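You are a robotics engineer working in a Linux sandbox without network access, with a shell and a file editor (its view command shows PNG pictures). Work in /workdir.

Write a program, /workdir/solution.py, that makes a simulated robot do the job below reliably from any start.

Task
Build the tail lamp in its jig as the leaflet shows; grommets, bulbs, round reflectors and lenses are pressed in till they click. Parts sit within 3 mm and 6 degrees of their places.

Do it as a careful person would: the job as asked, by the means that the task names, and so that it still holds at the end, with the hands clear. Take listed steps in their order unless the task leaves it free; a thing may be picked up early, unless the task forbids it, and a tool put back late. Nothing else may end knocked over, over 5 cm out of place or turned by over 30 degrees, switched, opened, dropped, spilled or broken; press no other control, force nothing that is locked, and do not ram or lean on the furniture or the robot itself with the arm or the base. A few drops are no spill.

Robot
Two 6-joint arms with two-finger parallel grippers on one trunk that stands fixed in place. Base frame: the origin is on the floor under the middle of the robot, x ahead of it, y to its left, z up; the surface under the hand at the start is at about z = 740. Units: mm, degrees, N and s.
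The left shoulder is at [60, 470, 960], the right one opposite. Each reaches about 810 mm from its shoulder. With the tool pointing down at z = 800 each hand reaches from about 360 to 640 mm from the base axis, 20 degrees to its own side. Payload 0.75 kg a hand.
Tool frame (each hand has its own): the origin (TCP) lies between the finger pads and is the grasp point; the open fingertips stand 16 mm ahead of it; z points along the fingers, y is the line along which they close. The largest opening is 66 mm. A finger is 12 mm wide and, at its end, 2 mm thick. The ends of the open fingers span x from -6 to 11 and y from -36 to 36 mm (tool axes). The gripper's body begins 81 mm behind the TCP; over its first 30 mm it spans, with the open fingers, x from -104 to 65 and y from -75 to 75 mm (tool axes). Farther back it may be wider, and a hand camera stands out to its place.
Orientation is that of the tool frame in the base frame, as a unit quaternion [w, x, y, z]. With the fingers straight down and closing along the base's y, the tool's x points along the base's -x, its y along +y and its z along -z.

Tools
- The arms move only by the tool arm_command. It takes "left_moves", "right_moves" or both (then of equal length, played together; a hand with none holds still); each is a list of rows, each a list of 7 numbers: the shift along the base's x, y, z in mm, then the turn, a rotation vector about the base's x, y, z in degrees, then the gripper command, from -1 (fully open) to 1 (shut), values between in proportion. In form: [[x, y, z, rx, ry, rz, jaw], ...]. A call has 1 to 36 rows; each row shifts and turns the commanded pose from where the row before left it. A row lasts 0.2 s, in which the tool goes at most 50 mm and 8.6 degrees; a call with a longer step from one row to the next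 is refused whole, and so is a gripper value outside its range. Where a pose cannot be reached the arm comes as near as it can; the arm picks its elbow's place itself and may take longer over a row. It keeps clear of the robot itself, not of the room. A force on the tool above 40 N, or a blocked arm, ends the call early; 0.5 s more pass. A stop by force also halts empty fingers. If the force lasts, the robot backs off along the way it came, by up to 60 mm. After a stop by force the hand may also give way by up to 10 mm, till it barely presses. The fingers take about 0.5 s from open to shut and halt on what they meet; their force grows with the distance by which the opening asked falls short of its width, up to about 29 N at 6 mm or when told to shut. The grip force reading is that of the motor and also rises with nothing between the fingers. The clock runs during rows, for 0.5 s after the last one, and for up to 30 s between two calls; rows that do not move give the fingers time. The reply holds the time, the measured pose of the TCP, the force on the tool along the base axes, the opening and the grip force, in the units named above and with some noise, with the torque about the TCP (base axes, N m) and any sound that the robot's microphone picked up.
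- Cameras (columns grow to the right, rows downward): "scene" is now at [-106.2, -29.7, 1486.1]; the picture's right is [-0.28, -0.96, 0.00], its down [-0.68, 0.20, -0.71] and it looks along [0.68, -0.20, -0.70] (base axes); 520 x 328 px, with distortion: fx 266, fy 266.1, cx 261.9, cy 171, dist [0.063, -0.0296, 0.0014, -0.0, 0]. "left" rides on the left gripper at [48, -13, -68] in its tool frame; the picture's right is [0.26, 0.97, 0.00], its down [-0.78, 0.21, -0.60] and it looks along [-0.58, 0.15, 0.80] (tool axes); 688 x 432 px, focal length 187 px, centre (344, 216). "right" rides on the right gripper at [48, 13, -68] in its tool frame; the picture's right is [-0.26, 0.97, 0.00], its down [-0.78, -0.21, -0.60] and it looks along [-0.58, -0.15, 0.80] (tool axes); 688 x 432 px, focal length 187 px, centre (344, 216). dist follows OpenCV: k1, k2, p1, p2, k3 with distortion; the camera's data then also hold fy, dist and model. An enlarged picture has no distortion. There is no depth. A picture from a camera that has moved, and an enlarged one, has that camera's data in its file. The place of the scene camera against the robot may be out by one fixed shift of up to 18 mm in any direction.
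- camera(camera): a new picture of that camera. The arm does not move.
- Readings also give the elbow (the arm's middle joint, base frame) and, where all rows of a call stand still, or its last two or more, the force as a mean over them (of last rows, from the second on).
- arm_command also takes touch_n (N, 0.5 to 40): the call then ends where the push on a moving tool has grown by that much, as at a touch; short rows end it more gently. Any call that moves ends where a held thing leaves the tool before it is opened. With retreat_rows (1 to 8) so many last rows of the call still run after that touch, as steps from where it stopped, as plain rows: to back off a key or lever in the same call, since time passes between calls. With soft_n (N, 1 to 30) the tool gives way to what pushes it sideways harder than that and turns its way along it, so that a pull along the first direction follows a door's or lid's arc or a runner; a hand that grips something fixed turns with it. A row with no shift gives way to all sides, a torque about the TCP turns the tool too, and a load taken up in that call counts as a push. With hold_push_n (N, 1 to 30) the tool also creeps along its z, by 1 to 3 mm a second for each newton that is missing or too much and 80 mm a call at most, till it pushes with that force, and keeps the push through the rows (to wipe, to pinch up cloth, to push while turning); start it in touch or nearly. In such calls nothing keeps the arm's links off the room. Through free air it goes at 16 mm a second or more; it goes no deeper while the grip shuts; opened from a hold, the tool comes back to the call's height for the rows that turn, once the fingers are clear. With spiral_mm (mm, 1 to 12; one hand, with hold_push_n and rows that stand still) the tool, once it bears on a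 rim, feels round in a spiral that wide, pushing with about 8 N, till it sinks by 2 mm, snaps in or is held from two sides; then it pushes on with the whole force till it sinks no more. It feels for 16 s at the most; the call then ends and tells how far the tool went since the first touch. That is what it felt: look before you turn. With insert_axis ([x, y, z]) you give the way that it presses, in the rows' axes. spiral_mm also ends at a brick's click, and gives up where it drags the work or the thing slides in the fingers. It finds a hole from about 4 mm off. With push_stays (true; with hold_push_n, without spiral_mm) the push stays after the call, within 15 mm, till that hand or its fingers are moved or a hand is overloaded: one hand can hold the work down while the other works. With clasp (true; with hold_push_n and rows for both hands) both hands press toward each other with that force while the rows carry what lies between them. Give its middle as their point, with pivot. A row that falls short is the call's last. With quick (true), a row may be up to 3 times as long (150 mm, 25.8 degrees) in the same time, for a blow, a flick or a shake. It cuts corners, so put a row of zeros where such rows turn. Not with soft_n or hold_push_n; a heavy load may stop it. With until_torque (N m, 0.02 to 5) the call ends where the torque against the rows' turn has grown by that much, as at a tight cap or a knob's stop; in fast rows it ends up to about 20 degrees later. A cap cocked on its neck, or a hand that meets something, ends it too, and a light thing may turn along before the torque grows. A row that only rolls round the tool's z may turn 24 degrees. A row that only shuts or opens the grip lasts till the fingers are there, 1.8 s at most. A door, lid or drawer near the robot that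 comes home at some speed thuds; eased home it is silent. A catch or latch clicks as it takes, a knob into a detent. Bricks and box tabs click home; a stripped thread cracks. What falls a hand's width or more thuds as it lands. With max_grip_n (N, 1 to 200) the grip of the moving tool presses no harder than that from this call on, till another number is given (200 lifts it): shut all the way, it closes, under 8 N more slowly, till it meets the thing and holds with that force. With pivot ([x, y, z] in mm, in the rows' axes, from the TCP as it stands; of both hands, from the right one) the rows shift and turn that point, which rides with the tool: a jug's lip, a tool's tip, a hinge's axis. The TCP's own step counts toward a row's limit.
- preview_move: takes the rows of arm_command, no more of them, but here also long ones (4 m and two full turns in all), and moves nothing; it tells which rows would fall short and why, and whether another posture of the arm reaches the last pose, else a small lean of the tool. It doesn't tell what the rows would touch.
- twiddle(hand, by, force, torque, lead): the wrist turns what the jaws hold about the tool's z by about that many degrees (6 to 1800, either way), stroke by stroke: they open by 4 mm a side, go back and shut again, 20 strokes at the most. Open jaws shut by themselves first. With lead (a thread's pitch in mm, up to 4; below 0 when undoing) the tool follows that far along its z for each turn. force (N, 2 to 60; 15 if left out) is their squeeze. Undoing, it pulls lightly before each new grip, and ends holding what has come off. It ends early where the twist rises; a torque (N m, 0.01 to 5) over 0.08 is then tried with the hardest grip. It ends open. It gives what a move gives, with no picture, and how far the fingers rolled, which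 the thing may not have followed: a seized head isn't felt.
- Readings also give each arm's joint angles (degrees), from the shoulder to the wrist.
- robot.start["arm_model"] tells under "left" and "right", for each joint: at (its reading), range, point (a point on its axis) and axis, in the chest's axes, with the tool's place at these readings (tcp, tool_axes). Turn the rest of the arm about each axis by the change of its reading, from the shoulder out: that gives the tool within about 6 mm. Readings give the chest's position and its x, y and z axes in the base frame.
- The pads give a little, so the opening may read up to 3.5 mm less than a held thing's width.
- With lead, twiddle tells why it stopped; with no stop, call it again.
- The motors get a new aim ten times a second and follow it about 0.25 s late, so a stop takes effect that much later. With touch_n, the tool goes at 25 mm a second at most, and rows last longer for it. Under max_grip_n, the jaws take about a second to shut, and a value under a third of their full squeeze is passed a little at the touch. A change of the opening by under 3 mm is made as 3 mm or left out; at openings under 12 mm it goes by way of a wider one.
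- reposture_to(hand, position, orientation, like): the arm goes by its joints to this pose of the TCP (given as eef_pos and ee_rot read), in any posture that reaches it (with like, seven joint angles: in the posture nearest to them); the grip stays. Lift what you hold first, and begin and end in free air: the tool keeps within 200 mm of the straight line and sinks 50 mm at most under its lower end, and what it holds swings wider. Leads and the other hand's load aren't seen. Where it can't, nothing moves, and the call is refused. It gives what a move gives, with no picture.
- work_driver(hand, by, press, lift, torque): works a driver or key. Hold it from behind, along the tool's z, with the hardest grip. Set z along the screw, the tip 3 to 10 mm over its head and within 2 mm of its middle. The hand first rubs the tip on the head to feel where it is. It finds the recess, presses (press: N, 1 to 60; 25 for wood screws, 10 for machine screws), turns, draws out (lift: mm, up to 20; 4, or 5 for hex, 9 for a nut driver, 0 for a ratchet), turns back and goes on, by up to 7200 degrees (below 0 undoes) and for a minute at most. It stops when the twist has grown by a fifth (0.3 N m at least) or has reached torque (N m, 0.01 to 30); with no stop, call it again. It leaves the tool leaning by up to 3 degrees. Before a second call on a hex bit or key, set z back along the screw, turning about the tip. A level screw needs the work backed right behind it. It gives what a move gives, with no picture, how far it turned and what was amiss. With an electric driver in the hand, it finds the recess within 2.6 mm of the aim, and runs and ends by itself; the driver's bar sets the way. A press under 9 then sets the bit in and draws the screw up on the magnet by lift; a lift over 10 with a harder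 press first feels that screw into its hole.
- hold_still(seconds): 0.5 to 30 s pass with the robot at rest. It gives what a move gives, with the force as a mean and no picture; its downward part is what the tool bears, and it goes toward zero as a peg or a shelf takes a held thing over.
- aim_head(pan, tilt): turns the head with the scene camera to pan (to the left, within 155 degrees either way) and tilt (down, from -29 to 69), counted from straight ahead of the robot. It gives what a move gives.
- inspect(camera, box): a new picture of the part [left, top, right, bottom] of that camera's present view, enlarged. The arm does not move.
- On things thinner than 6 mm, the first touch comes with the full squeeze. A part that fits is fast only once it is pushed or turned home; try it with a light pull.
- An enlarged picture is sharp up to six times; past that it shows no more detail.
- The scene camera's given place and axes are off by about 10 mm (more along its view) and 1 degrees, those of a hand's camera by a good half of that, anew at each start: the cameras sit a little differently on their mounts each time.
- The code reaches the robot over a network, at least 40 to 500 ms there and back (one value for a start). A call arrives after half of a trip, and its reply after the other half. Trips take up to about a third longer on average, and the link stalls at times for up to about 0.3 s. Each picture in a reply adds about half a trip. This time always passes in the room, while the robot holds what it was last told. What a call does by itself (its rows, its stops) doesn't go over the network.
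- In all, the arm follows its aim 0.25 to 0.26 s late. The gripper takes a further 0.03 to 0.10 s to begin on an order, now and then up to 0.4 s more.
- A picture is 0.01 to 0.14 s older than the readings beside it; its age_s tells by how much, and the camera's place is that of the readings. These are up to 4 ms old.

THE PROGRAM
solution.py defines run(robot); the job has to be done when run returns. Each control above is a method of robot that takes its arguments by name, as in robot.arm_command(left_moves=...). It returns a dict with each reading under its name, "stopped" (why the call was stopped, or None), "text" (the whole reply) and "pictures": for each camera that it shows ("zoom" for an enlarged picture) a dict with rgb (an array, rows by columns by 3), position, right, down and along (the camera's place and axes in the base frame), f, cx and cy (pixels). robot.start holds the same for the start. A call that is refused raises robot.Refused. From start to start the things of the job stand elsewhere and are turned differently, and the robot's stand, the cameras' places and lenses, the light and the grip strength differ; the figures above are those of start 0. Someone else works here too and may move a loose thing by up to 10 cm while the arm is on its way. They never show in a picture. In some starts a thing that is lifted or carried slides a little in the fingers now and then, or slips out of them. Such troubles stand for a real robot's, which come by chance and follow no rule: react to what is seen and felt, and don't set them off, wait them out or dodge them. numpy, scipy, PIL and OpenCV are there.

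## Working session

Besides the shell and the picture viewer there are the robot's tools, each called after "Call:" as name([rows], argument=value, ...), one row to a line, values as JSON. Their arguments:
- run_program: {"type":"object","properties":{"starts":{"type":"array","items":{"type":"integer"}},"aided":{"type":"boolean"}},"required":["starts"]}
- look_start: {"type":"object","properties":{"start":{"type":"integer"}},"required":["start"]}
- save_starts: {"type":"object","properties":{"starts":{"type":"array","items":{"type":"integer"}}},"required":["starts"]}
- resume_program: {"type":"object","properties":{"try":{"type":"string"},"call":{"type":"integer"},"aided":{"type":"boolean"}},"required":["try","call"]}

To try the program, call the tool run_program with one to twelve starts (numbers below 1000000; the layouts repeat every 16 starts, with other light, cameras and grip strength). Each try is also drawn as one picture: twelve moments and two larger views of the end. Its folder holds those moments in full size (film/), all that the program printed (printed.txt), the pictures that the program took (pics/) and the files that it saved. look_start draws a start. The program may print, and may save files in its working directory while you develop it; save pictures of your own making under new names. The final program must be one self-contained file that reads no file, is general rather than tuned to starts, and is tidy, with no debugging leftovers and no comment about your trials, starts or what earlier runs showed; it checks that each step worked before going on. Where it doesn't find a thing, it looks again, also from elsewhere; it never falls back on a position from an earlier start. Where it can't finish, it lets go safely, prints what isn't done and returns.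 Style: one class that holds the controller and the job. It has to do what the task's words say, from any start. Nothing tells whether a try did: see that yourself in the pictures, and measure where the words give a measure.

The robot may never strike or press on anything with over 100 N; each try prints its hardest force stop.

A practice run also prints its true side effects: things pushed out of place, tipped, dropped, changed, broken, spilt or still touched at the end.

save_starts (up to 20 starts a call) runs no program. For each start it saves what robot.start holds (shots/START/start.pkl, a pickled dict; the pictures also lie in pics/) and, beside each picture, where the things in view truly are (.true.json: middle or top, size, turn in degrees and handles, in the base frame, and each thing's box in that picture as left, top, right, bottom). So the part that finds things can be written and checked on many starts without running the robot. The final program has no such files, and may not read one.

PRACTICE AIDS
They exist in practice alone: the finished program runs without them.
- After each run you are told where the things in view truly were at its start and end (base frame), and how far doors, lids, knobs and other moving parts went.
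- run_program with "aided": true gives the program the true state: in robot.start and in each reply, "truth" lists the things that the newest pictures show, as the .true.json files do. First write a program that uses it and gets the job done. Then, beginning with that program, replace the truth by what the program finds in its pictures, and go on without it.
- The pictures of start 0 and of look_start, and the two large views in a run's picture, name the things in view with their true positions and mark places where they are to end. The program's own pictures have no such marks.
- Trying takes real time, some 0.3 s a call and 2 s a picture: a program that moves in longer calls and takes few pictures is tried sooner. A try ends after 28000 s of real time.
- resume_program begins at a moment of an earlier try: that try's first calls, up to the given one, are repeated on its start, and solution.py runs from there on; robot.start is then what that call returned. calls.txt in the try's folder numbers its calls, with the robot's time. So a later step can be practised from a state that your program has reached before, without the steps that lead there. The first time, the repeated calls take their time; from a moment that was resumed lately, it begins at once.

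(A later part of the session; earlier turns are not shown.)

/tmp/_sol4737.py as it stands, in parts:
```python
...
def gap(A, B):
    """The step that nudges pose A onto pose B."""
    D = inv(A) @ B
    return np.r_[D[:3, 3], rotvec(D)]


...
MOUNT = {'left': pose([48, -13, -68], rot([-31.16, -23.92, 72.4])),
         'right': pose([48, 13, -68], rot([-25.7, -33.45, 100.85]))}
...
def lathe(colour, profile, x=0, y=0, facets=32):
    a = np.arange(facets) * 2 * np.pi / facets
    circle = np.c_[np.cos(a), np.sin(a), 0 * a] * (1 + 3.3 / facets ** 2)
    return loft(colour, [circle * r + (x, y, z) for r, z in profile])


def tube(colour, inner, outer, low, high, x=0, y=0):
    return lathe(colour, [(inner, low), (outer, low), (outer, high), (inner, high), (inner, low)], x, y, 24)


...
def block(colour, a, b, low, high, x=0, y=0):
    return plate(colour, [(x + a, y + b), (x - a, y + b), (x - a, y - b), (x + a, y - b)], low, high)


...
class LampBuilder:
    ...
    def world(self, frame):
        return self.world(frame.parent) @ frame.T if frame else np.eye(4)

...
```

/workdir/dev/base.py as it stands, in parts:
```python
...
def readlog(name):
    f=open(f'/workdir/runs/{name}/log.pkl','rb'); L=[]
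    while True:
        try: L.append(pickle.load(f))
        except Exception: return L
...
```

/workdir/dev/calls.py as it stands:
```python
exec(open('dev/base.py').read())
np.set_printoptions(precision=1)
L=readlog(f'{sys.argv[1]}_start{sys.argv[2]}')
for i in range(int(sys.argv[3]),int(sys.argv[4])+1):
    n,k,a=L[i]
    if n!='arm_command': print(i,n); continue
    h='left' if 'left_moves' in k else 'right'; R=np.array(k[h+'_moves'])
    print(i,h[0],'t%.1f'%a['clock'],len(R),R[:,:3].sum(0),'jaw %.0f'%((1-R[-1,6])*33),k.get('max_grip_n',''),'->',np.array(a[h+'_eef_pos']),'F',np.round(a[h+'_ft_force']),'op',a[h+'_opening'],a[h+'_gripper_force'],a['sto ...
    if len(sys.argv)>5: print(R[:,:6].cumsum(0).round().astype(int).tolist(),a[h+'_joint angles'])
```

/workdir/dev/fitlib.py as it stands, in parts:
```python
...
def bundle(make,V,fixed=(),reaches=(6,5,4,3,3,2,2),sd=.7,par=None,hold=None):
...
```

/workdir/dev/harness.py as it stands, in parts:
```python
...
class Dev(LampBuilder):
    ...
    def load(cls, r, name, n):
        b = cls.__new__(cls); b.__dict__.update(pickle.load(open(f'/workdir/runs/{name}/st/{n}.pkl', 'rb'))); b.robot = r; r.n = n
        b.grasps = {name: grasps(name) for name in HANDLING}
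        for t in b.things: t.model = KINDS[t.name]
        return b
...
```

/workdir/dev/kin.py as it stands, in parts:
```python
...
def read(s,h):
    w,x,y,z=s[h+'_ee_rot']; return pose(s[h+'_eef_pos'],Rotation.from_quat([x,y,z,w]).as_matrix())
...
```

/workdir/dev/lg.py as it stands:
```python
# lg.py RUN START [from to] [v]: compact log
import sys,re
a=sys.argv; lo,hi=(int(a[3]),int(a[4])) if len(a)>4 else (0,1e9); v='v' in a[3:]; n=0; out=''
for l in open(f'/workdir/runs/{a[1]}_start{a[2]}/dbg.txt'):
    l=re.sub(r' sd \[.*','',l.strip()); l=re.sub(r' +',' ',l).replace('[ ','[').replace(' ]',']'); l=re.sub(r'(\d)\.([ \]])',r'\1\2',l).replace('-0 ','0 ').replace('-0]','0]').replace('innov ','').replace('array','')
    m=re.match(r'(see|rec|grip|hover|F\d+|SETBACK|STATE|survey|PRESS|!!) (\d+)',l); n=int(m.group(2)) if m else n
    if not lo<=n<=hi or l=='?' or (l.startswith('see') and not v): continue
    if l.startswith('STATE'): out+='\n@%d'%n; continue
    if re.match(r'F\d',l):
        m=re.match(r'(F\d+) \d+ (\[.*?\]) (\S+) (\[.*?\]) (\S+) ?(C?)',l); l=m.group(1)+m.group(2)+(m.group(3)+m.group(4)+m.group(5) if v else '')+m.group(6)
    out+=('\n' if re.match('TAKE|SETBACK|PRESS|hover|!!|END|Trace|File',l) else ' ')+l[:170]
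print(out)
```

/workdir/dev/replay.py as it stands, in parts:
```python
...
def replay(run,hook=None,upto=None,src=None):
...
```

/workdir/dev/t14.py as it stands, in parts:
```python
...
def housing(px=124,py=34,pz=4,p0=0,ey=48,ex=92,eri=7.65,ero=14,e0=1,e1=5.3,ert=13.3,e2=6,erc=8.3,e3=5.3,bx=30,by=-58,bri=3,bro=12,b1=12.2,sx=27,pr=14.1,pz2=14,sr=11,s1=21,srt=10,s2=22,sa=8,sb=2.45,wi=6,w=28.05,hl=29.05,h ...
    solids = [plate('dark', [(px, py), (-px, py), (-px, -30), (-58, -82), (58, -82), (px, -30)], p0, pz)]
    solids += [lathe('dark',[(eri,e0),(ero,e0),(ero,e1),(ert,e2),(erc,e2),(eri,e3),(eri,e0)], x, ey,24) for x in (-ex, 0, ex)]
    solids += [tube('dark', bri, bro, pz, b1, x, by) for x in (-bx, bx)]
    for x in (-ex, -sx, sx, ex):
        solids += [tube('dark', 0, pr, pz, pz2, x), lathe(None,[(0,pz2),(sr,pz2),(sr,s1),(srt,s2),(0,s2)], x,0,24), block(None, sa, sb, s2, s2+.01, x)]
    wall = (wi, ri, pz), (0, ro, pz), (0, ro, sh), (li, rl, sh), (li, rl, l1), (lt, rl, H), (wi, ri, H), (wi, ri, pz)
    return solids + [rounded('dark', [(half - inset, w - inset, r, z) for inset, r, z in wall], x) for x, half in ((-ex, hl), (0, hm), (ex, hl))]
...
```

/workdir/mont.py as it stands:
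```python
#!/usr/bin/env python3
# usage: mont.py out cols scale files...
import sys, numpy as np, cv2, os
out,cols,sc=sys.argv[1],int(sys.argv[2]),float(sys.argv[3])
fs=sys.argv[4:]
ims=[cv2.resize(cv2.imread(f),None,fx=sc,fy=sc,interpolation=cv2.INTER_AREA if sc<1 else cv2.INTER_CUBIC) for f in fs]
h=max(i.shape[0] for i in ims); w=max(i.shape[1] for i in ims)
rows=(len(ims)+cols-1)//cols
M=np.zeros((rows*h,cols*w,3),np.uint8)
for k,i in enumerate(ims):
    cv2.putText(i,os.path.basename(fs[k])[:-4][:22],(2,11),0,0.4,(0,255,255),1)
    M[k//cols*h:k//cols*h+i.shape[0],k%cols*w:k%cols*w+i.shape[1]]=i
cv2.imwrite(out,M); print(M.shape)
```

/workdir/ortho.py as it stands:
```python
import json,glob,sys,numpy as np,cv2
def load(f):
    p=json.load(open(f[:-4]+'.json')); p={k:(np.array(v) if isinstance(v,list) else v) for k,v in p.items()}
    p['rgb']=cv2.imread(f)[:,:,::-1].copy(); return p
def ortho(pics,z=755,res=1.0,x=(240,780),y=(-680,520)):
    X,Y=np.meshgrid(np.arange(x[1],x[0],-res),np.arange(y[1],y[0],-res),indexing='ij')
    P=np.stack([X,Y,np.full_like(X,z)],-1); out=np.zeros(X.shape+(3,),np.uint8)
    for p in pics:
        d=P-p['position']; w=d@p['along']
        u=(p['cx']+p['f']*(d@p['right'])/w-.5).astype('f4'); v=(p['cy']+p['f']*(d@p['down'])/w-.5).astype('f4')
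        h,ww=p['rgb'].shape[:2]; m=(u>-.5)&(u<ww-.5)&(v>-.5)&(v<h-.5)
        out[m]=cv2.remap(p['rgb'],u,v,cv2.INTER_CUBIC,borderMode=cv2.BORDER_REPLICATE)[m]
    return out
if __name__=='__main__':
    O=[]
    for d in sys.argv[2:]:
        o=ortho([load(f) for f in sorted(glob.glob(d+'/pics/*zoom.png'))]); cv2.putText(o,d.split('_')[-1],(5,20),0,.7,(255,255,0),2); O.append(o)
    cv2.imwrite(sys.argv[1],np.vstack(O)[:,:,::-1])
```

```bash
cd /workdir; cd runs/021_start8/o; ls 032* 033* 034*; /workdir/mont.py /workdir/v/a.png 2 1 0322_collar.jpg 0336_collarW.jpg 0336_housing.jpg 0345_collar.jpg; cd /workdir; python3 dev/lg.py 021 8 306 354 v
```

```text
0322_collar.jpg
0322_collarW.jpg
0322_housing.jpg
0322_housingW.jpg
0332_collar.jpg
0332_collarW.jpg
0332_housing.jpg
0332_housingW.jpg
0336_collar.jpg
0336_collarW.jpg
0336_housing.jpg
0345_collar.jpg
0345_collarW.jpg
0345_housing.jpg
(864, 1376, 3)
 survey 306 missing ['white bulb']
@306 EXAM collar [456 -356 761] lean 1 cost 0.4 right see 308 bulb tray sc 0.55 [0.7 -0.2 -0.5 0.1 0.3 0.1] rec 308 collar sc 0.57 m 0.83 lean 1 moved [-0.8 0.1 0] collar est-true [-3 1.4 -0.2] yaw -1.4/-173.0 tilt 0.5/0
TAKE collar right cost -0.0 gtilt 7 slant 7 seat [0 48] stop None see 310 collar sc 0.69 [0.8 0.2 -0.4 -0.3 -0.3 -1.6] see 310 collar sc 0.68 [0.8 0.1 -0.6 -0.4 -0.4 -2.2] grip 316 11.4 32.8 see 319 collar sc 0.68 [-0.1 -0.2 1.6 -0.6 0.1 0] see 319 collar sc 0.68 [-0.1 -0.1 1.6 -0.6 0.2 2.4] see 319 housing sc 0.68 [0.2 -0.3 0.3 0 -0.1 0.2] see 319 housing sc 0.68 [0.2 -0.3 0.3 0 0 0.2] see 322 collar sc 0.66 [1.2 -1.9 0.9 -6.7 -3.8 1.9] see 322 collar sc 0.66 [0.9 -2.1 1.1 -7.3 -3.2 1.3] see 322 housing sc 0.67 [0.3 0 0 0 0 0] see 322 housing sc 0.67 [0.4 0 -0.3 0 0 0]
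hover 325 [0.2 0.4 17.6] F3[0.1 0.7 10.4]0.4[4 6 2]11.4 F5[0.1 0.6 8.2]0.2[-3 -5 3]11.4 F8[0.1 0.6 5.6]0.1[0 1 5]11.4 F10[0.1 0.5 4.3]0.2[-4 -6 10]11.4 F14[0.1 0.6 4.3]0.2[-2 -2 17]11.4 see 332 collar sc 0.67 [-0.1 -0.6 0.9 -2.6 -0.3 -1] see 332 collar sc 0.70 [-0.4 -0.8 1 -3.3 0.5 2] see 332 housing sc 0.69 [0.1 -0.1 -0.1 -0.1 -0.1 0.1] see 332 housing sc 0.69 [0.1 -0.1 -0.2 -0.1 0.1 0.1] see 336 housing sc 0.68 [-0.3 -0.1 0 0 0 0] see 336 collar sc 0.65 [-0.2 -0.1 -2.4 -3.4 -1 -1.9] see 336 collar sc 0.69 [-0.5 0.9 -4.4 1.6 0.7 -0.8]
PRESS 336 [0.4 1 3] 5.5 F4[394.7 -10 791.4]0.0[-4 -8 6]6.8 F8[395 -9.8 791.3]0.0[-7 -10 12]6.8 F12[394.9 -9.9 791.3]0.0[-4 -3 12]6.8 F14[395.1 -9.8 791.3]0.0[-6 -9 18]6.8 see 345 housing sc 0.68 [0.1 -0.3 0 0 0 0] see 345 collar sc 0.64 [0 -0.3 -1.1 0.1 0.4 -2.4] see 345 collar sc 0.63 [0.2 -0.4 -1.1 -0.1 -0.4 -5.7]
PRESS 345 [0.6 1 2.5] 5.3 F4[395.4 -9 791.3]0.0[5 4 11]7.0 F8[395.4 -9 791.3]0.0[-1 0 10]6.8 F12[395.5 -8.9 791.2]0.0[3 3 14]6.8 F14[395.5 -9 791.2]0.0[-5 -8 16]6.8 see 354 housing sc 0.68 [0.1 0.2 0 0 -0.1 0] see 354 collar sc 0.65 [0.1 0.5 -2.1 3.1 0.1 4] see 354 collar sc 0.65 [0 0.6 -2.3 3.7 0.4 2.7] DONE collar tries 1 t=663
@354 EXAM collar [259 -336 761] lean 0 cost 0.4 right
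```

View /workdir/v/a.png

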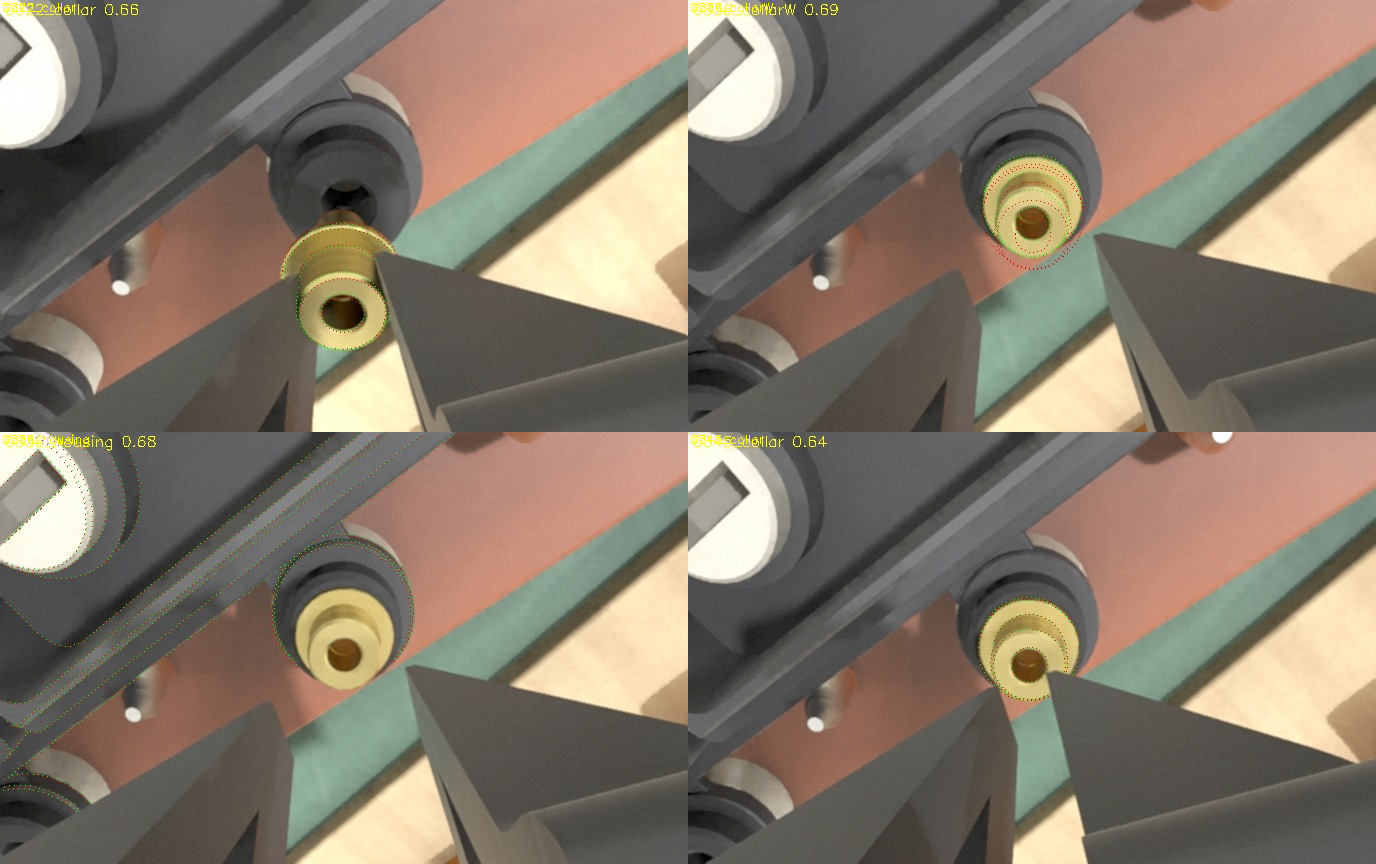

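View /workdir/runs/021_start8/film.png

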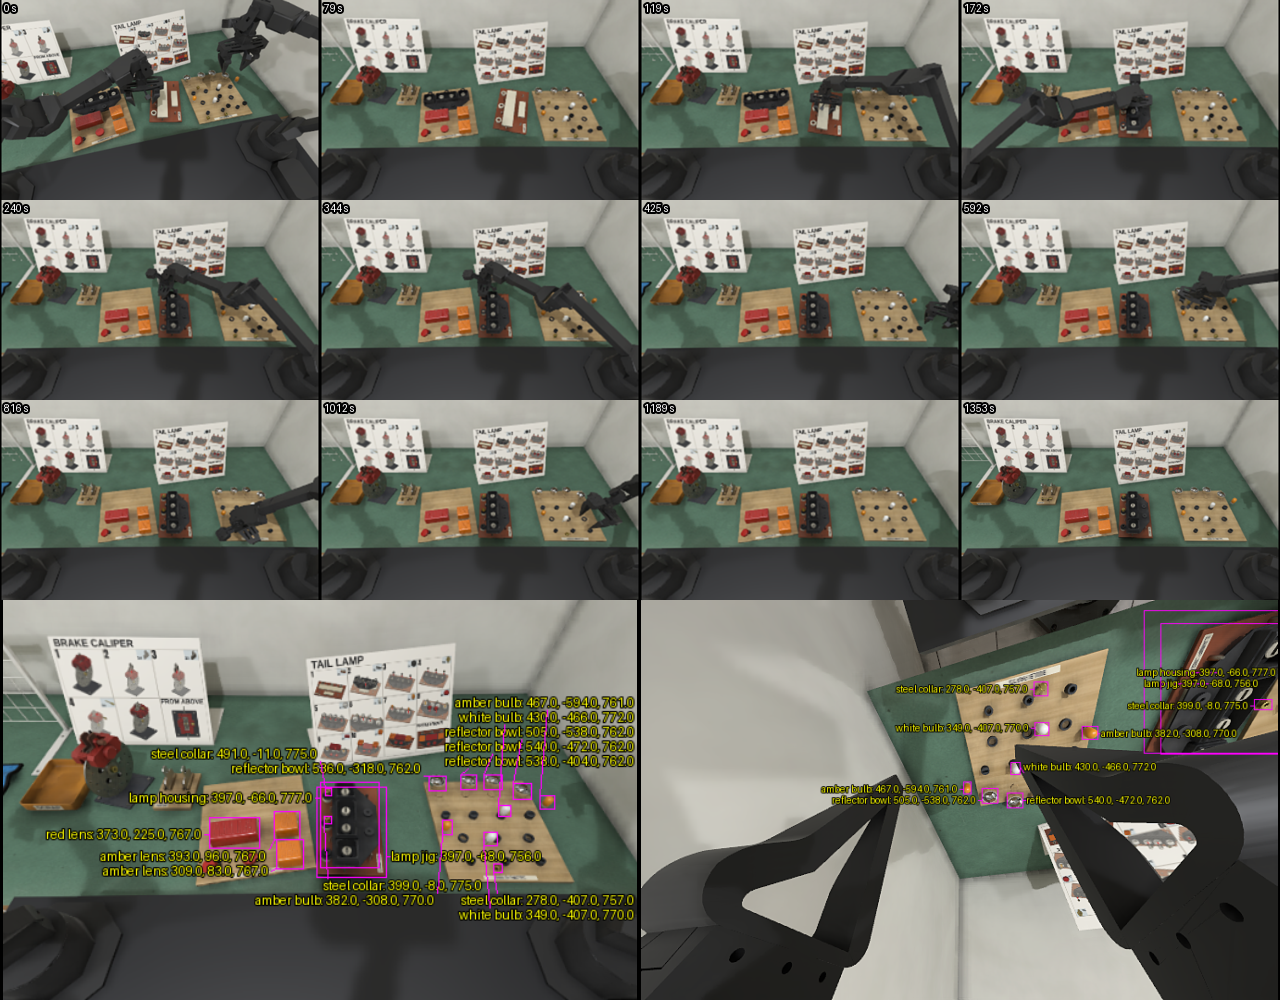

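```bash
cd /workdir && cat > dev/t20.py <<'E'
exec(open('dev/base.py').read())
for name in sys.argv[1:]:
    L=readlog(name); last=None
    for i,(n,k,a) in enumerate(L):
        for t in a.get('truth') or []:
            if t['name']=='lamp housing' and (t['foot_top_z'],t['tilt'])!=last: last=t['foot_top_z'],t['tilt']; print(i,last,end=' ')
    print()
    for f in sorted(glob.glob(f'runs/{name}/st/*.pkl'),key=lambda f:int(f.split('/')[-1][:-4]))[:9]:
        b=LampBuilder.__new__(LampBuilder); b.__dict__.update(pickle.load(open(f,'rb')))
        print(f.split('/')[-1],'jig z %.1f'%b.world(b.jig)[2,3],'housing',gap(b.world(b.jig),b.world(b.housing)),'sd',np.sqrt(np.diag(b.covariance)[b.housing.at]),'mount',gap(MOUNT['right'],b.arms['right'].camera.T)[:3])
E
python3 dev/t20.py 021_start8 021_start2 021_start7
```

```text
0 ([749.0, 779.0], 0) 72 ([771.0, 805.0], 1) 73 ([793.0, 824.0], 0) 75 ([777.0, 807.0], 0) 76 ([777.0, 808.0], 0) 78 ([774.0, 805.0], 0) 79 ([776.0, 806.0], 0) 80 ([766.0, 800.0], 1) 81 ([762.0, 800.0], 2) 83 ([761.0, 799.0], 2) 87 ([762.0, 792.0], 0) 
59.pkl jig z 740.0 housing [ 94.99 253.17   7.12  -0.29   0.09 -79.63] sd [2.4  2.41 0.84 0.26 0.18 0.3 ] mount [ 1.04  3.92 -1.21]
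89.pkl jig z 740.1 housing [-0.37  0.59 20.46 -0.25  0.18  0.25] sd [0.36 0.39 0.64 0.34 0.31 0.25] mount [ 1.05  3.92 -1.2 ]
135.pkl jig z 740.2 housing [-0.32  0.48 20.49 -0.19  0.14  0.18] sd [0.49 0.49 0.54 0.23 0.24 0.22] mount [ 1.04  3.93 -1.13]
189.pkl jig z 740.2 housing [-0.26  0.46 20.38 -0.22 -0.03  0.16] sd [0.58 0.57 0.49 0.18 0.19 0.2 ] mount [ 1.01  3.93 -1.14]
212.pkl jig z 740.2 housing [-0.37  0.43 20.45 -0.22 -0.04  0.19] sd [0.57 0.57 0.49 0.18 0.19 0.2 ] mount [ 1.03  3.93 -1.09]
252.pkl jig z 740.2 housing [-0.86  0.06 20.52 -0.17 -0.05  0.12] sd [0.64 0.59 0.45 0.16 0.17 0.22] mount [ 1.04  3.9  -1.15]
286.pkl jig z 740.2 housing [-1.01 -0.21 20.6  -0.2  -0.06  0.25] sd [0.67 0.64 0.43 0.15 0.15 0.23] mount [ 1.04  3.94 -1.15]
306.pkl jig z 740.0 housing [-1.06 -0.22 20.62 -0.19 -0.04  0.28] sd [0.66 0.64 0.43 0.15 0.15 0.23] mount [ 1.01  3.95 -1.17]
354.pkl jig z 740.0 housing [-1.   -0.37 20.6  -0.2  -0.09  0.38] sd [0.65 0.58 0.41 0.14 0.13 0.2 ] mount [ 0.99  3.93 -1.17]
0 ([749.0, 779.0], 0) 61 ([765.0, 799.0], 1) 62 ([779.0, 823.0], 3) 64 ([771.0, 805.0], 1) 65 ([772.0, 805.0], 1) 67 ([770.0, 803.0], 1) 68 ([772.0, 803.0], 0) 71 ([767.0, 803.0], 1) 72 ([762.0, 804.0], 2) 73 ([761.0, 804.0], 3) 99 ([761.0, 804.0], 2) 100 ([782.0, 828.0], 3) 101 ([784.0, 818.0], 1) 103 ([772.0, 805.0], 1) 104 ([775.0, 807.0], 0) 106 ([776.0, 806.0], 0) 107 ([766.0, 800.0], 1) 108 ([762.0, 799.0], 2) 109 ([762.0, 798.0], 1) 110 ([762.0, 797.0], 1) 114 ([762.0, 792.0], 0) 282 ([762.0, 793.0], 1) 283 ([762.0, 793.0], 0) 284 ([762.0, 793.0], 1) 295 ([762.0, 793.0], 0) 306 ([762.0, 793.0], 1) 
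49.pkl jig z 740.0 housing [178.14 259.99   6.45  -0.35   0.07 -83.26] sd [2.46 2.28 0.78 0.28 0.22 0.32] mount [1.29 0.22 2.27]
90.pkl jig z 740.1 housing [-5.01 -1.11 26.27 -1.1   2.24  1.16] sd [1.72 1.76 0.5  0.26 0.18 0.23] mount [1.28 0.21 2.29]
116.pkl jig z 740.1 housing [-0.33 -0.07 20.55  0.01  0.03 -0.21] sd [0.3  0.23 0.47 0.35 0.29 0.22] mount [1.28 0.23 2.28]
128.pkl jig z 740.1 housing [-0.36 -0.09 20.55  0.01 -0.01 -0.21] sd [0.3  0.23 0.47 0.35 0.29 0.21] mount [1.26 0.18 2.25]
165.pkl jig z 740.1 housing [-0.12  0.03 20.41 -0.24 -0.18 -0.05] sd [0.51 0.49 0.43 0.22 0.2  0.21] mount [1.26 0.15 2.18]
294.pkl jig z 740.1 housing [-0.66 -0.93 20.53 -0.21 -0.13 -0.78] sd [0.68 0.7  0.41 0.18 0.17 0.27] mount [1.23 0.17 1.97]
326.pkl jig z 740.2 housing [-0.68 -0.84 20.51 -0.25 -0.11 -0.78] sd [0.75 0.76 0.4  0.18 0.17 0.31] mount [1.23 0.16 1.95]
356.pkl jig z 740.0 housing [-0.75 -0.82 20.52 -0.28 -0.12 -0.76] sd [0.8  0.81 0.4  0.18 0.17 0.34] mount [1.23 0.16 1.93]
368.pkl jig z 740.0 housing [-0.77 -0.85 20.53 -0.28 -0.12 -0.76] sd [0.8  0.81 0.4  0.18 0.17 0.34] mount [1.23 0.16 1.93]
0 ([749.0, 779.0], 0) 76 ([770.0, 802.0], 1) 77 ([790.0, 822.0], 0) 79 ([774.0, 806.0], 0) 81 ([772.0, 804.0], 0) 82 ([776.0, 809.0], 1) 83 ([770.0, 803.0], 1) 84 ([772.0, 805.0], 1) 85 ([766.0, 798.0], 0) 86 ([762.0, 793.0], 0) 88 ([762.0, 792.0], 0) 89 ([762.0, 793.0], 0) 92 ([762.0, 792.0], 0) 
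65.pkl jig z 740.0 housing [-107.65 -291.95    7.65   -0.01   -0.48  101.7 ] sd [2.4  2.54 0.61 0.27 0.18 0.31] mount [-7.29 -2.93 -4.78]
94.pkl jig z 740.0 housing [ 0.79 -0.92 20.61  0.47 -0.24  0.6 ] sd [0.28 0.23 0.42 0.32 0.27 0.2 ] mount [-7.29 -2.93 -4.79]
132.pkl jig z 740.0 housing [ 0.75 -0.67 20.57  0.3  -0.13  0.43] sd [0.52 0.51 0.39 0.22 0.2  0.25] mount [-7.29 -2.95 -4.85]
173.pkl jig z 740.1 housing [ 0.82 -0.03 20.5   0.12 -0.05  0.32] sd [0.57 0.54 0.37 0.19 0.18 0.23] mount [-7.35 -2.94 -4.86]
187.pkl jig z 740.1 housing [ 0.87  0.01 20.53  0.13 -0.07  0.34] sd [0.57 0.54 0.37 0.19 0.17 0.22] mount [-7.36 -2.89 -4.87]
230.pkl jig z 740.1 housing [ 0.84  0.12 20.5   0.09 -0.03  0.4 ] sd [0.6  0.57 0.35 0.17 0.16 0.22] mount [-7.37 -2.88 -4.86]
272.pkl jig z 740.1 housing [ 0.89  0.26 20.48  0.09 -0.01  0.3 ] sd [0.62 0.58 0.34 0.16 0.15 0.23] mount [-7.41 -2.87 -4.8 ]
310.pkl jig z 740.1 housing [ 0.86  0.03 20.5   0.1  -0.03  0.27] sd [0.52 0.33 0.33 0.15 0.14 0.22] mount [-7.42 -2.85 -4.79]
371.pkl jig z 740.2 housing [ 0.85  0.26 20.57  0.1  -0.07  0.36] sd [0.64 0.57 0.32 0.14 0.13 0.24] mount [-7.55 -2.87 -5.06]
```

```bash
cd /workdir && cat dev/replay.py dev/fitlib.py; cat dev/t13.py | head -40
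```

```text
# replay(run, hook): re-executes a run's own solution.py on its logged replies; hook(globals) may patch it
import tempfile
class Done(BaseException): pass
def replay(run,hook=None,upto=None,src=None):
    d=glob.glob(f'/workdir/runs/{run}*')[0]; L=readlog(os.path.basename(d)); pics=sorted(glob.glob(d+'/pics/*.png'),key=lambda f:int(os.path.basename(f).split('_')[0]))
    need=sum(len(a['pictures']) for n,k,a in L[1:]); pics=pics[len(pics)-need:]
    class Fake:
        start=L[0][2]; i=0
        def __getattr__(s,name):
            def call(**k):
                s.i+=1
                if s.i>=len(L) or (upto and s.i>upto): raise Done
                n,k0,a=L[s.i]
                if n!=name: print('diverged at',s.i,n,name); raise Done
                a=dict(a,pictures={c:dict(p,rgb=cv2.imread(pics.pop(0))[:,:,::-1].copy()) for c,p in a['pictures'].items()}); return a
            return call
    for p in L[0][2]['pictures'].values(): p['rgb']=np.zeros((432,688,3),'u1')
    os.makedirs('/tmp/rp',exist_ok=True); t=tempfile.mkdtemp(dir='/tmp/rp'); os.chdir(t); G={'__name__':'sol'}; exec(compile(open(src or d+'/solution.py').read(),src or d+'/solution.py','exec'),G)
    if hook: hook(G)
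    try: G['run'](Fake())
    except Done: pass
    os.chdir('/workdir'); return t
exec(open('dev/base.py').read())
import inspect
def views(key,runs=('016','017','018','019')):
    out=[]
    for r in runs:
        for v in pickle.load(open(f'v/views{r}.pkl','rb')):
            if key in v['name']:
                w=make_view(None,cv2.imdecode(v['rgb'],1),v['f'],*v['c']); w.T=v['T']; w.T0=v['T0']; w.blk=v['blk']; w.name=v['name']; out.append(w)
    return out
def crops(V,centre,radius,size=330,shape=None,gamma=.75):
    I=[]
    for v in V:
        c=apply(v.T,centre); u=project(v,c); r=radius*v.f/c[2]; k=size/2/r
        im=cv2.warpAffine((255*(v.rgb/255)**gamma).astype('u1'),np.array([[k,0,size/2-k*u[0]],[0,k,size/2-k*u[1]]]),(size,size),flags=cv2.INTER_CUBIC)
        if shape:
            P=outline(v,shape,v.T,v.blk,step=4/k)[0]; q=((project(v,apply(v.T,P))-u)*k+size/2+.5).astype(int); q=q[((q>=0)&(q<size)).all(1)]; im[q[:,1],q[:,0]]=(0,255,0)
        I.append(im)
    return I
def tagged(view,shape,T,blk,step=4):
    eye=inv(T)[:3,3]; idx=[]; o=0
    for s in shape:
        facing=(((eye-s.quads[:,0])*s.normals).sum(1)>0)[s.sides]; idx.append(o+np.flatnonzero((facing[:,0]!=facing[:,1])|(facing[:,0]&s.sharp))); o+=len(s.ends)
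    idx=np.concatenate(idx); ends=np.concatenate([s.ends for s in shape])[idx]; E=apply(T,ends); L=norm(unit(E[:,0])-unit(E[:,1]),axis=1)*view.f+1e-6; tot=np.cumsum(L); at=np.arange(step/2,tot[-1],step); i=np.searchsorted(tot,at); t=(1-(tot[i]-at)/L[i])[:,None]
    P=ends[i,0]*(1-t)+ends[i,1]*t; s=visible(view,apply(T,P),[*blk,(shape,T)]); return idx[i][s],t[s],P[s],unit(ends[i,1]-ends[i,0])[s]
def bundle(make,V,fixed=(),reaches=(6,5,4,3,3,2,2),sd=.7,par=None,hold=None):
    par=par or {k:float(v.default) for k,v in inspect.signature(make).parameters.items()}; names=[k for k in par if k not in fixed]; p0=np.array([par[k] for k in names]); n=len(names)
    for reach in reaches:
        m=make(**par); E0=np.concatenate([s.ends for s in m]); dE=[(np.concatenate([s.ends for s in make(**{**par,k:par[k]+.01})])-E0)/.01 for k in names]; rows=[]
        for j,v in enumerate(V):
            i,t,P,D=tagged(v,m,v.T,v.blk)
            if len(P)<10: continue
            uv,nn=edge_normals(v,v.T,P,D); off,good=nearest_edges(v,uv,nn,reach); Jp=edge_motion(v,v.T,P,nn); J=np.zeros((len(P),n+6*len(V))); J[:,n+6*j:n+6*j+6]=Jp
            for a,d in enumerate(dE): J[:,a]=((d[i,0]*(1-t)+d[i,1]*t)*Jp[:,:3]).sum(1)
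            rows.append((J,off,good))
        J,off,good=(np.concatenate(x) for x in zip(*rows)); pw=np.tile(1/np.square(hold) if hold else [.02]*6,len(V)); pri=np.diag(np.r_[[1/sd**2]*n,pw]); back=np.r_[p0-[par[k] for k in names],np.concatenate([gap(v.T,v.T0)*(hold is not None) for v in V])]; x=0*back
        for sc in reach*np.array([1,.6,.4,.35]):
            w=good/(1+((off-J@x)/sc)**2)**2/10; A=J.T*w@J+pri; x=np.linalg.solve(A,J.T@(w*off)+pri@back)
        for k,d in zip(names,x): par[k]+=d
        for j,v in enumerate(V): v.T=nudge(v.T,x[n+6*j:n+6*j+6])
    s=np.sqrt(np.diag(inv(A))); r=off-J@x; print(' '.join('%s=%.2f(%.2f)'%(k,par[k],e) for k,e in zip(names,s)),'| good %.2f rms %.2f'%(good.mean(),np.sqrt((w*r*r).sum()/w.sum()))); return par
exec(open('dev/fitlib.py').read())
def bulb(a=7.9,b=2.3,c=.8,zw=12,rb=9,zb=15,z1=18,R=10,z2=35,r3=7,z3=40,r4=3,H=42): return [lathe('amber',[(0,zb),(rb,zb),(R,z1),(R,z2),(r3,z3),(r4,H),(0,H)]),tube(None,0,rb,zw,zb),rounded(None,[(0,0,0,0),(a-c,b-c,0.1,0),(a,b,c,c),(a,b,c,zw)])]
def refl(rp=2.85,r0=1.7,c=2.5,zp=8,R=19,zc=16.5,rt=17.7,H=18): return [lathe('red',[(0,zp),(R,zp),(R,zc),(rt,H),(0,H)],facets=40),lathe('dark',[(0,0),(r0,0),(rp,c),(rp,zp),(0,zp)],facets=16)]
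def grom(r0=6,z0=1.4,rn=7.5,zf=7,R=11,zc=14.7,rt=9.7,H=16,rb=5,ri=4.2,zi=15): return [lathe('dark',[(ri,0),(r0,0),(rn,z0),(rn,zf),(R,zf),(R,zc),(rt,H),(rb,H),(ri,zi),(ri,0)])]
def collar(rs=4.2,c=1,zf=14.2,rf=8.85,zg=16,rh=6.5,zc=23,rt=5.8,H=24,rb=3): return [lathe('brass',[(rb,0),(rs-c,0),(rs,c),(rs,zf),(rf,zf),(rf,zg),(rh,zg),(rh,zc),(rt,H),(rb,H),(rb,0)])]
def lens(half=29,w=28,r=2,c=2,d=2,H=36): return [rounded('amber',[(0,0,0,0),(half,w,r,0)]+[(half-c+c*np.cos(a),w-c+c*np.cos(a),r,H-d+d*np.sin(a)) for a in np.linspace(0,np.pi/2,4)]+[(0,0,0,H)])]
def rlens(half=58,w=28,r=2,c=2,d=2,H=36): return lens(half,w,r,c,d,H)
def old(st,tag,model,Rs,hc):
    V=[]
    for p in pickle.load(open(f'runs/009_start{st}/log.pkl','rb')):
        if p['tag']!=tag: continue
        v=make_view(None,p['rgb'],p['f'],p['cx'],p['cy']); h=p['cam']; C=readpose(p['state'],h)@MOUNT[h]; col=colour_maps(v.rgb)[model.colour]; v.blk=[]
        d=norm(C[:3,3]-p['P']); px=blobs(col,.6*model.radius*v.f/d,1)
        if not px: continue
        at=unit(np.r_[(px[0]-v.centre)/v.f,1])*d; G=[]
        for R in Rs:
          for k in (.93,1,1.07):
            T=pose(at*k,C[:3,:3].T)@R@pose(-model.shape[0].centre); G.append(slide(v,model,T,[],col,20))
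        F=[locate(v,model,T,lambda _:[],np.diag([3,3,3,5,5,5.])) for _,T in sorted(G,key=lambda g:-g[0])[:6]]; f=max(F,key=lambda f:f.score); print(tag,'%.2f'%f.score,end=' ')
        if f.score>.4: v.T=v.T0=f.T; V.append(v)
    return V
I=[]
def go(make,V,fixed,c,r,pick):
    par=bundle(make,V,fixed); I.extend(crops([V[k] for k in pick],[0,0,c],r,330,make(**par),gamma=.6)); print([gap(v.T0,v.T).round(1).tolist() for v in V if hasattr(v,'name')][:5])
V=views('whitebulb')[:4]
for v in V: v.T=v.T0
go(bulb,old(3,'bulbL',kind(bulb(),2),[turn(z=a)@turn(x=90)@turn(z=s) for a in range(0,360,12) for s in (-20,0,20)],21)+old(0,'bulb',kind(bulb(),2),[turn(z=a) for a in range(0,180,15)],21)+V,['R'],21,25,[0,1,3,-3,-2])
V=views('reflector')[:4]
for v in V: v.T[:3,3]*=.95
go(refl,old(3,'reflU',kind(refl(),0),[turn(x=180)],9)+old(0,'refl',kind(refl(),0),[turn(z=a)@turn(x=25) for a in range(0,360,20)],9)+V,['R'],11,24,[0,1,-4,-3,-2])
go(grom,[v for v in views('grommet') if float(v.name.split()[1])>.6 and v.name[:4] not in('0122','0135')],['R'],8,15,[0,1,-1])
go(collar,old(0,'collarL',kind(collar(),0),[turn(z=a)@turn(x=107) for a in range(0,360,15)],9)+views('collar'),['H'],12,16,[0,-6,-4])
go(lens,views('amberlens'),['w'],18,50,[0,2]); go(rlens,views('redlens'),['w'],18,70,[0,2])
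sheet(I,5)
```

```bash
cd /workdir && cat > dev/t21.py <<'E'
exec(open('dev/fitlib.py').read()); exec(open('dev/replay.py').read())
V=[]
def hook(G):
    old=G['LampBuilder'].sighting
    def s(self,view,frame,model,around):
        fit=old(self,view,frame,model,around)
        if getattr(frame,'name','')=='jig' and fit.score>.55 and not (V and V[-1].rgb is view.rgb): view.T=view.T0=fit.T; view.blk=around(fit.T); V.append(view); view.distances=None
        return fit
    G['LampBuilder'].sighting=s
for r,n in (('021_start8',60),('021_start2',50),('021_start7',66)): replay(r,hook,n)
def jig(a=137.3,b=80.6,yp=-11,zp=8,A=118,B=26,yb=4,zb=20,C=50,D=16,yc=-60,zc=20,ri=9,ro=14,zr=20,rp=4,z1=24.5,rt=1.5,z2=31.5,x1=46,y1=38.5,x2=128.5,y2=4.5,x3=94,y3=-59.6,z0=0):
    pin=[(0,zp),(rp,zp),(rp,z1),(rt,z2),(0,z2)]
    return [block('brown',a,b,z0,zp,0,yp),block('white',A,B,zp,zb,0,yb),block('white',C,D,zp,zc,0,yc)]+[tube('white',ri,ro,zp,zr,x,48) for x in (-92,0,92)]+[lathe(None,pin,s*x,y,12) for s in (-1,1) for x,y in ((x1,y1),(x2,y2),(x3,y3))]
print(len(V)); bundle(jig,V,['zp'],sd=2)
E
time python3 dev/t21.py
```

```text
Traceback (most recent call last):
  File "/workdir/runs/021_start8/solution.py", line 1714, in run
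    try: main(r)
         ~~~~^^^
  File "/workdir/runs/021_start8/solution.py", line 1717, in main
    b=Dev(r); b.build(); b.save(); b.snap(None,b.middle(b.housing)); import resource; u=resource.getrusage(0); say('END cpu %.0f rss %d'%(u.ru_utime,u.ru_maxrss/1e3))
              ~~~~~~~^^
  File "/workdir/runs/021_start8/solution.py", line 1611, in build
    if self.persist(self.prepare, lambda: self.ready, 4):
       ~~~~~~~~~~~~^^^^^^^^^^^^^^^^^^^^^^^^^^^^^^^^^^^^^
  File "/workdir/runs/021_start8/solution.py", line 1583, in persist
    step()
    ~~~~^^
  File "/workdir/runs/021_start8/solution.py", line 1598, in prepare
    self.calibrate(arm)
    ~~~~~~~~~~~~~~^^^^^
  File "/workdir/runs/021_start8/solution.py", line 1294, in calibrate
    self.orient(self.look(arm))
    ~~~~~~~~~~~^^^^^^^^^^^^^^^^
  File "/workdir/runs/021_start8/solution.py", line 1278, in orient
    if count > 100 and self.observe(view, thing)]
                       ~~~~~~~~~~~~^^^^^^^^^^^^^
  File "/workdir/runs/021_start8/solution.py", line 799, in observe
    fit, before = self.sighting(view, thing, thing.model, around), self.covariance.copy()
                  ~~~~~~~~~~~~~^^^^^^^^^^^^^^^^^^^^^^^^^^^^^^^^^^
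  File "/workdir/runs/021_start8/solution.py", line 1650, in sighting
    T, H = self.relative(view.camera, frame); fit = super().sighting(view, frame, model, around); n = getattr(frame, 'name', 'fingers')
                                                    ~~~~~~~~~~~~~~~~^^^^^^^^^^^^^^^^^^^^^^^^^^^^
  File "/workdir/dev/t21.py", line 6, in s
    fit=old(self,view,frame,model,around)
  File "/workdir/runs/021_start8/solution.py", line 791, in sighting
    return locate(view, model, T, around, spread)
  File "/workdir/runs/021_start8/solution.py", line 498, in locate
    fits = [refine(view, model, guess, around, spread) for guess in search(view, model.shape, T, around, spread)]
                                                                    ~~~~~~^^^^^^^^^^^^^^^^^^^^^^^^^^^^^^^^^^^^^^
  File "/workdir/runs/021_start8/solution.py", line 462, in search
    d = view.distances.ravel()[layer + v.clip(0, height - 1).astype(int) * width + u.clip(0, width - 1).astype(int)]
        ^^^^^^^^^^^^^^^^^^^^
AttributeError: 'NoneType' object has no attribute 'ravel'
Traceback (most recent call last):
  File "/workdir/runs/021_start2/solution.py", line 1714, in run
    try: main(r)
         ~~~~^^^
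  File "/workdir/runs/021_start2/solution.py", line 1717, in main
    b=Dev(r); b.build(); b.save(); b.snap(None,b.middle(b.housing)); import resource; u=resource.getrusage(0); say('END cpu %.0f rss %d'%(u.ru_utime,u.ru_maxrss/1e3))
              ~~~~~~~^^
  File "/workdir/runs/021_start2/solution.py", line 1611, in build
    if self.persist(self.prepare, lambda: self.ready, 4):
       ~~~~~~~~~~~~^^^^^^^^^^^^^^^^^^^^^^^^^^^^^^^^^^^^^
  File "/workdir/runs/021_start2/solution.py", line 1583, in persist
    step()
    ~~~~^^
  File "/workdir/runs/021_start2/solution.py", line 1598, in prepare
    self.calibrate(arm)
    ~~~~~~~~~~~~~~^^^^^
  File "/workdir/runs/021_start2/solution.py", line 1294, in calibrate
    self.orient(self.look(arm))
    ~~~~~~~~~~~^^^^^^^^^^^^^^^^
  File "/workdir/runs/021_start2/solution.py", line 1278, in orient
    if count > 100 and self.observe(view, thing)]
                       ~~~~~~~~~~~~^^^^^^^^^^^^^
  File "/workdir/runs/021_start2/solution.py", line 799, in observe
    fit, before = self.sighting(view, thing, thing.model, around), self.covariance.copy()
                  ~~~~~~~~~~~~~^^^^^^^^^^^^^^^^^^^^^^^^^^^^^^^^^^
  File "/workdir/runs/021_start2/solution.py", line 1650, in sighting
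    T, H = self.relative(view.camera, frame); fit = super().sighting(view, frame, model, around); n = getattr(frame, 'name', 'fingers')
                                                    ~~~~~~~~~~~~~~~~^^^^^^^^^^^^^^^^^^^^^^^^^^^^
  File "/workdir/dev/t21.py", line 6, in s
    fit=old(self,view,frame,model,around)
  File "/workdir/runs/021_start2/solution.py", line 791, in sighting
    return locate(view, model, T, around, spread)
  File "/workdir/runs/021_start2/solution.py", line 498, in locate
    fits = [refine(view, model, guess, around, spread) for guess in search(view, model.shape, T, around, spread)]
                                                                    ~~~~~~^^^^^^^^^^^^^^^^^^^^^^^^^^^^^^^^^^^^^^
  File "/workdir/runs/021_start2/solution.py", line 462, in search
    d = view.distances.ravel()[layer + v.clip(0, height - 1).astype(int) * width + u.clip(0, width - 1).astype(int)]
        ^^^^^^^^^^^^^^^^^^^^
AttributeError: 'NoneType' object has no attribute 'ravel'
Traceback (most recent call last):
  File "/workdir/runs/021_start7/solution.py", line 1714, in run
    try: main(r)
         ~~~~^^^
  File "/workdir/runs/021_start7/solution.py", line 1717, in main
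    b=Dev(r); b.build(); b.save(); b.snap(None,b.middle(b.housing)); import resource; u=resource.getrusage(0); say('END cpu %.0f rss %d'%(u.ru_utime,u.ru_maxrss/1e3))
              ~~~~~~~^^
  File "/workdir/runs/021_start7/solution.py", line 1611, in build
    if self.persist(self.prepare, lambda: self.ready, 4):
       ~~~~~~~~~~~~^^^^^^^^^^^^^^^^^^^^^^^^^^^^^^^^^^^^^
  File "/workdir/runs/021_start7/solution.py", line 1583, in persist
    step()
    ~~~~^^
  File "/workdir/runs/021_start7/solution.py", line 1598, in prepare
    self.calibrate(arm)
    ~~~~~~~~~~~~~~^^^^^
  File "/workdir/runs/021_start7/solution.py", line 1294, in calibrate
    self.orient(self.look(arm))
    ~~~~~~~~~~~^^^^^^^^^^^^^^^^
  File "/workdir/runs/021_start7/solution.py", line 1278, in orient
    if count > 100 and self.observe(view, thing)]
                       ~~~~~~~~~~~~^^^^^^^^^^^^^
  File "/workdir/runs/021_start7/solution.py", line 799, in observe
    fit, before = self.sighting(view, thing, thing.model, around), self.covariance.copy()
                  ~~~~~~~~~~~~~^^^^^^^^^^^^^^^^^^^^^^^^^^^^^^^^^^
  File "/workdir/runs/021_start7/solution.py", line 1650, in sighting
    T, H = self.relative(view.camera, frame); fit = super().sighting(view, frame, model, around); n = getattr(frame, 'name', 'fingers')
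                                                    ~~~~~~~~~~~~~~~~^^^^^^^^^^^^^^^^^^^^^^^^^^^^
  File "/workdir/dev/t21.py", line 6, in s
    fit=old(self,view,frame,model,around)
  File "/workdir/runs/021_start7/solution.py", line 791, in sighting
    return locate(view, model, T, around, spread)
  File "/workdir/runs/021_start7/solution.py", line 498, in locate
    fits = [refine(view, model, guess, around, spread) for guess in search(view, model.shape, T, around, spread)]
                                                                    ~~~~~~^^^^^^^^^^^^^^^^^^^^^^^^^^^^^^^^^^^^^^
  File "/workdir/runs/021_start7/solution.py", line 462, in search
    d = view.distances.ravel()[layer + v.clip(0, height - 1).astype(int) * width + u.clip(0, width - 1).astype(int)]
        ^^^^^^^^^^^^^^^^^^^^
AttributeError: 'NoneType' object has no attribute 'ravel'
3
a=137.64(0.54) b=80.86(0.51) yp=-11.08(0.53) A=118.15(0.47) B=26.19(0.31) yb=3.99(0.46) zb=19.63(0.67) C=50.13(0.70) D=16.13(0.44) yc=-59.87(0.81) zc=19.90(0.85) ri=8.53(0.33) ro=14.09(0.24) zr=19.40(0.84) rp=3.86(0.35) z1=24.24(1.69) rt=1.37(0.77) z2=30.77(1.53) x1=46.18(0.94) y1=38.58(0.89) x2=128.37(0.61) y2=5.03(0.90) x3=93.72(0.71) y3=-59.63(1.01) z0=0.60(1.62) | good 0.91 rms 0.27
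real	2m8.660s
user	2m8.684s
sys	0m0.644s
```

```bash
cd /workdir && sed -i 's/; view.distances=None//' dev/t21.py && time python3 dev/t21.py 2>&1 | tail -3
```

```text
25
a=137.50(0.27) b=80.57(0.19) yp=-11.03(0.21) A=118.11(0.25) B=26.29(0.10) yb=4.02(0.16) zb=19.74(0.25) C=50.17(0.22) D=16.19(0.13) yc=-60.05(0.30) zc=19.90(0.28) ri=8.52(0.13) ro=14.11(0.09) zr=19.53(0.29) rp=3.86(0.15) z1=23.85(1.13) rt=1.63(0.23) z2=30.26(0.54) x1=46.01(0.29) y1=38.33(0.28) x2=128.30(0.34) y2=5.08(0.41) x3=93.81(0.30) y3=-59.54(0.38) z0=0.45(0.60) | good 0.91 rms 0.28
real	1m53.156s
user	1m52.832s
sys	0m0.916s
```

```bash
cd /workdir && python3 - <<'E'
import pickle
s=pickle.load(open('shots/0/start.pkl','rb'))
m=s['arm_model']['right']
print([ (j['range']) for j in m['joints']] if 'joints' in m else m.keys())
print({k:v for k,v in s['pictures']['scene'].items() if k!='rgb'})
exec(open('dev/base.py').read())
for name in ('021_start8','021_start2','021_start7'):
  L=readlog(name); last={}
  for i,(n,k,a) in enumerate(L):
    for key in a:
        if 'out of reach' in key and i<300: print(i,key,a[key])
    cur=[(t['name'],*t['centre'],t['tilt']) for t in a.get('truth') or [] if 'collar' in t['name']]
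    new=[c for c in cur if all(norm(np.array(c[1:])-d[1:])>3 for d in last)]
    if new and i and i<300: print(name,i,n,new,a.get('right_eef_pos'))
    last=set(last)|set(cur)
E
```

```text
dict_keys(['at', 'range', 'point', 'axis', 'slides', 'tcp', 'tool_axes'])
{'position': array([-106.2,  -29.7, 1486.1]), 'right': array([-0.2821, -0.9594,  0.    ]), 'down': array([-0.6755,  0.1986, -0.7101]), 'along': array([ 0.6813, -0.2003, -0.7041]), 'f': 266.0, 'cx': 261.9, 'cy': 171.0, 'fy': 266.1, 'dist': array([ 0.063 , -0.0296,  0.0014, -0.    ,  0.    ]), 'model': 'radial', 'age_s': 0.044}
167 right hand out of reach, approached as far as the arm can row 3 (row 3: joint 2 at its end (1 is at the shoulder); short by 5.0 mm and 1.0 degrees)
172 right hand out of reach, approached as far as the arm can row 1 (row 1: joint 2 at its end (1 is at the shoulder); short by 4.0 mm and 1.0 degrees)
021_start2 282 arm_command [('steel collar', 364.0, -622.0, 761.0, 0), ('steel collar', 405.0, -600.0, 761.0, 0), ('steel collar', 389.0, -725.0, 761.0, 0)] [362.5, -372.5, 807.6]
```

```bash
cd /workdir && python3 - <<'E'
import pickle
s=pickle.load(open('shots/0/start.pkl','rb'))
print(s['arm_model']['right']['range'])
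exec(open('dev/base.py').read())
L=readlog('021_start8')
for i in range(350,358): print(i,L[i][0],[(*t['centre'],t['tilt']) for t in L[i][2].get('truth') or [] if 'collar' in t['name']])
E
python3 dev/calls.py 021 8 355 355 v
```

```text
[[-175.0, 175.0], [-104.0, 70.0], [0.0, 0.0], [2.0, 178.0], [-175.0, 175.0], [-105.0, 126.0], [-175.0, 175.0]]
350 arm_command [(398.0, -8.0, 775.0, 0), (260.0, -429.0, 761.0, 0), (261.0, -337.0, 761.0, 0)]
351 arm_command [(398.0, -8.0, 775.0, 0), (260.0, -429.0, 761.0, 0), (261.0, -337.0, 761.0, 0)]
352 arm_command [(398.0, -8.0, 775.0, 0), (260.0, -429.0, 761.0, 0), (261.0, -337.0, 761.0, 0)]
353 arm_command [(398.0, -8.0, 775.0, 0), (260.0, -429.0, 761.0, 0), (261.0, -337.0, 761.0, 0)]
354 inspect [(398.0, -8.0, 775.0, 0), (260.0, -429.0, 761.0, 0), (261.0, -337.0, 761.0, 0)]
355 arm_command [(398.0, -8.0, 775.0, 0), (260.0, -429.0, 761.0, 0), (262.0, -343.0, 761.0, 2)]
356 inspect [(398.0, -8.0, 775.0, 0), (260.0, -429.0, 761.0, 0), (274.0, -399.0, 757.0, 70)]
357 arm_command [(398.0, -8.0, 775.0, 0), (260.0, -429.0, 761.0, 0), (274.0, -399.0, 757.0, 70)]
355 r t667.9 13 [-151.7 -361.7   -3.5] jaw 66  -> [ 248.6 -360.1  847. ] F [2. 3. 0.] op 66.0 0.0  
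[[7, -28, 3, 0, 0, -3], [10, -54, 13, 0, 0, -6], [10, -83, 20, 0, 0, -9], [6, -113, 26, 1, -1, -12], [-2, -144, 30, 1, -1, -15], [-14, -177, 32, 1, -1, -18], [-29, -209, 32, 1, -1, -21], [-48, -242, 29, 2, -2, -24], [-69, -273, 25, 2, -2, -27], [-94, -304, 18, 2, -2, -30], [-122, -334, 8, 2, -2, -33], [-152, -362, -3, 3, -3, -36], [-152, -362, -3, 3, -3, -36]] [30.9, -11.9, 0.0, 149.0, -1.1, 37.8, 1.1]
```

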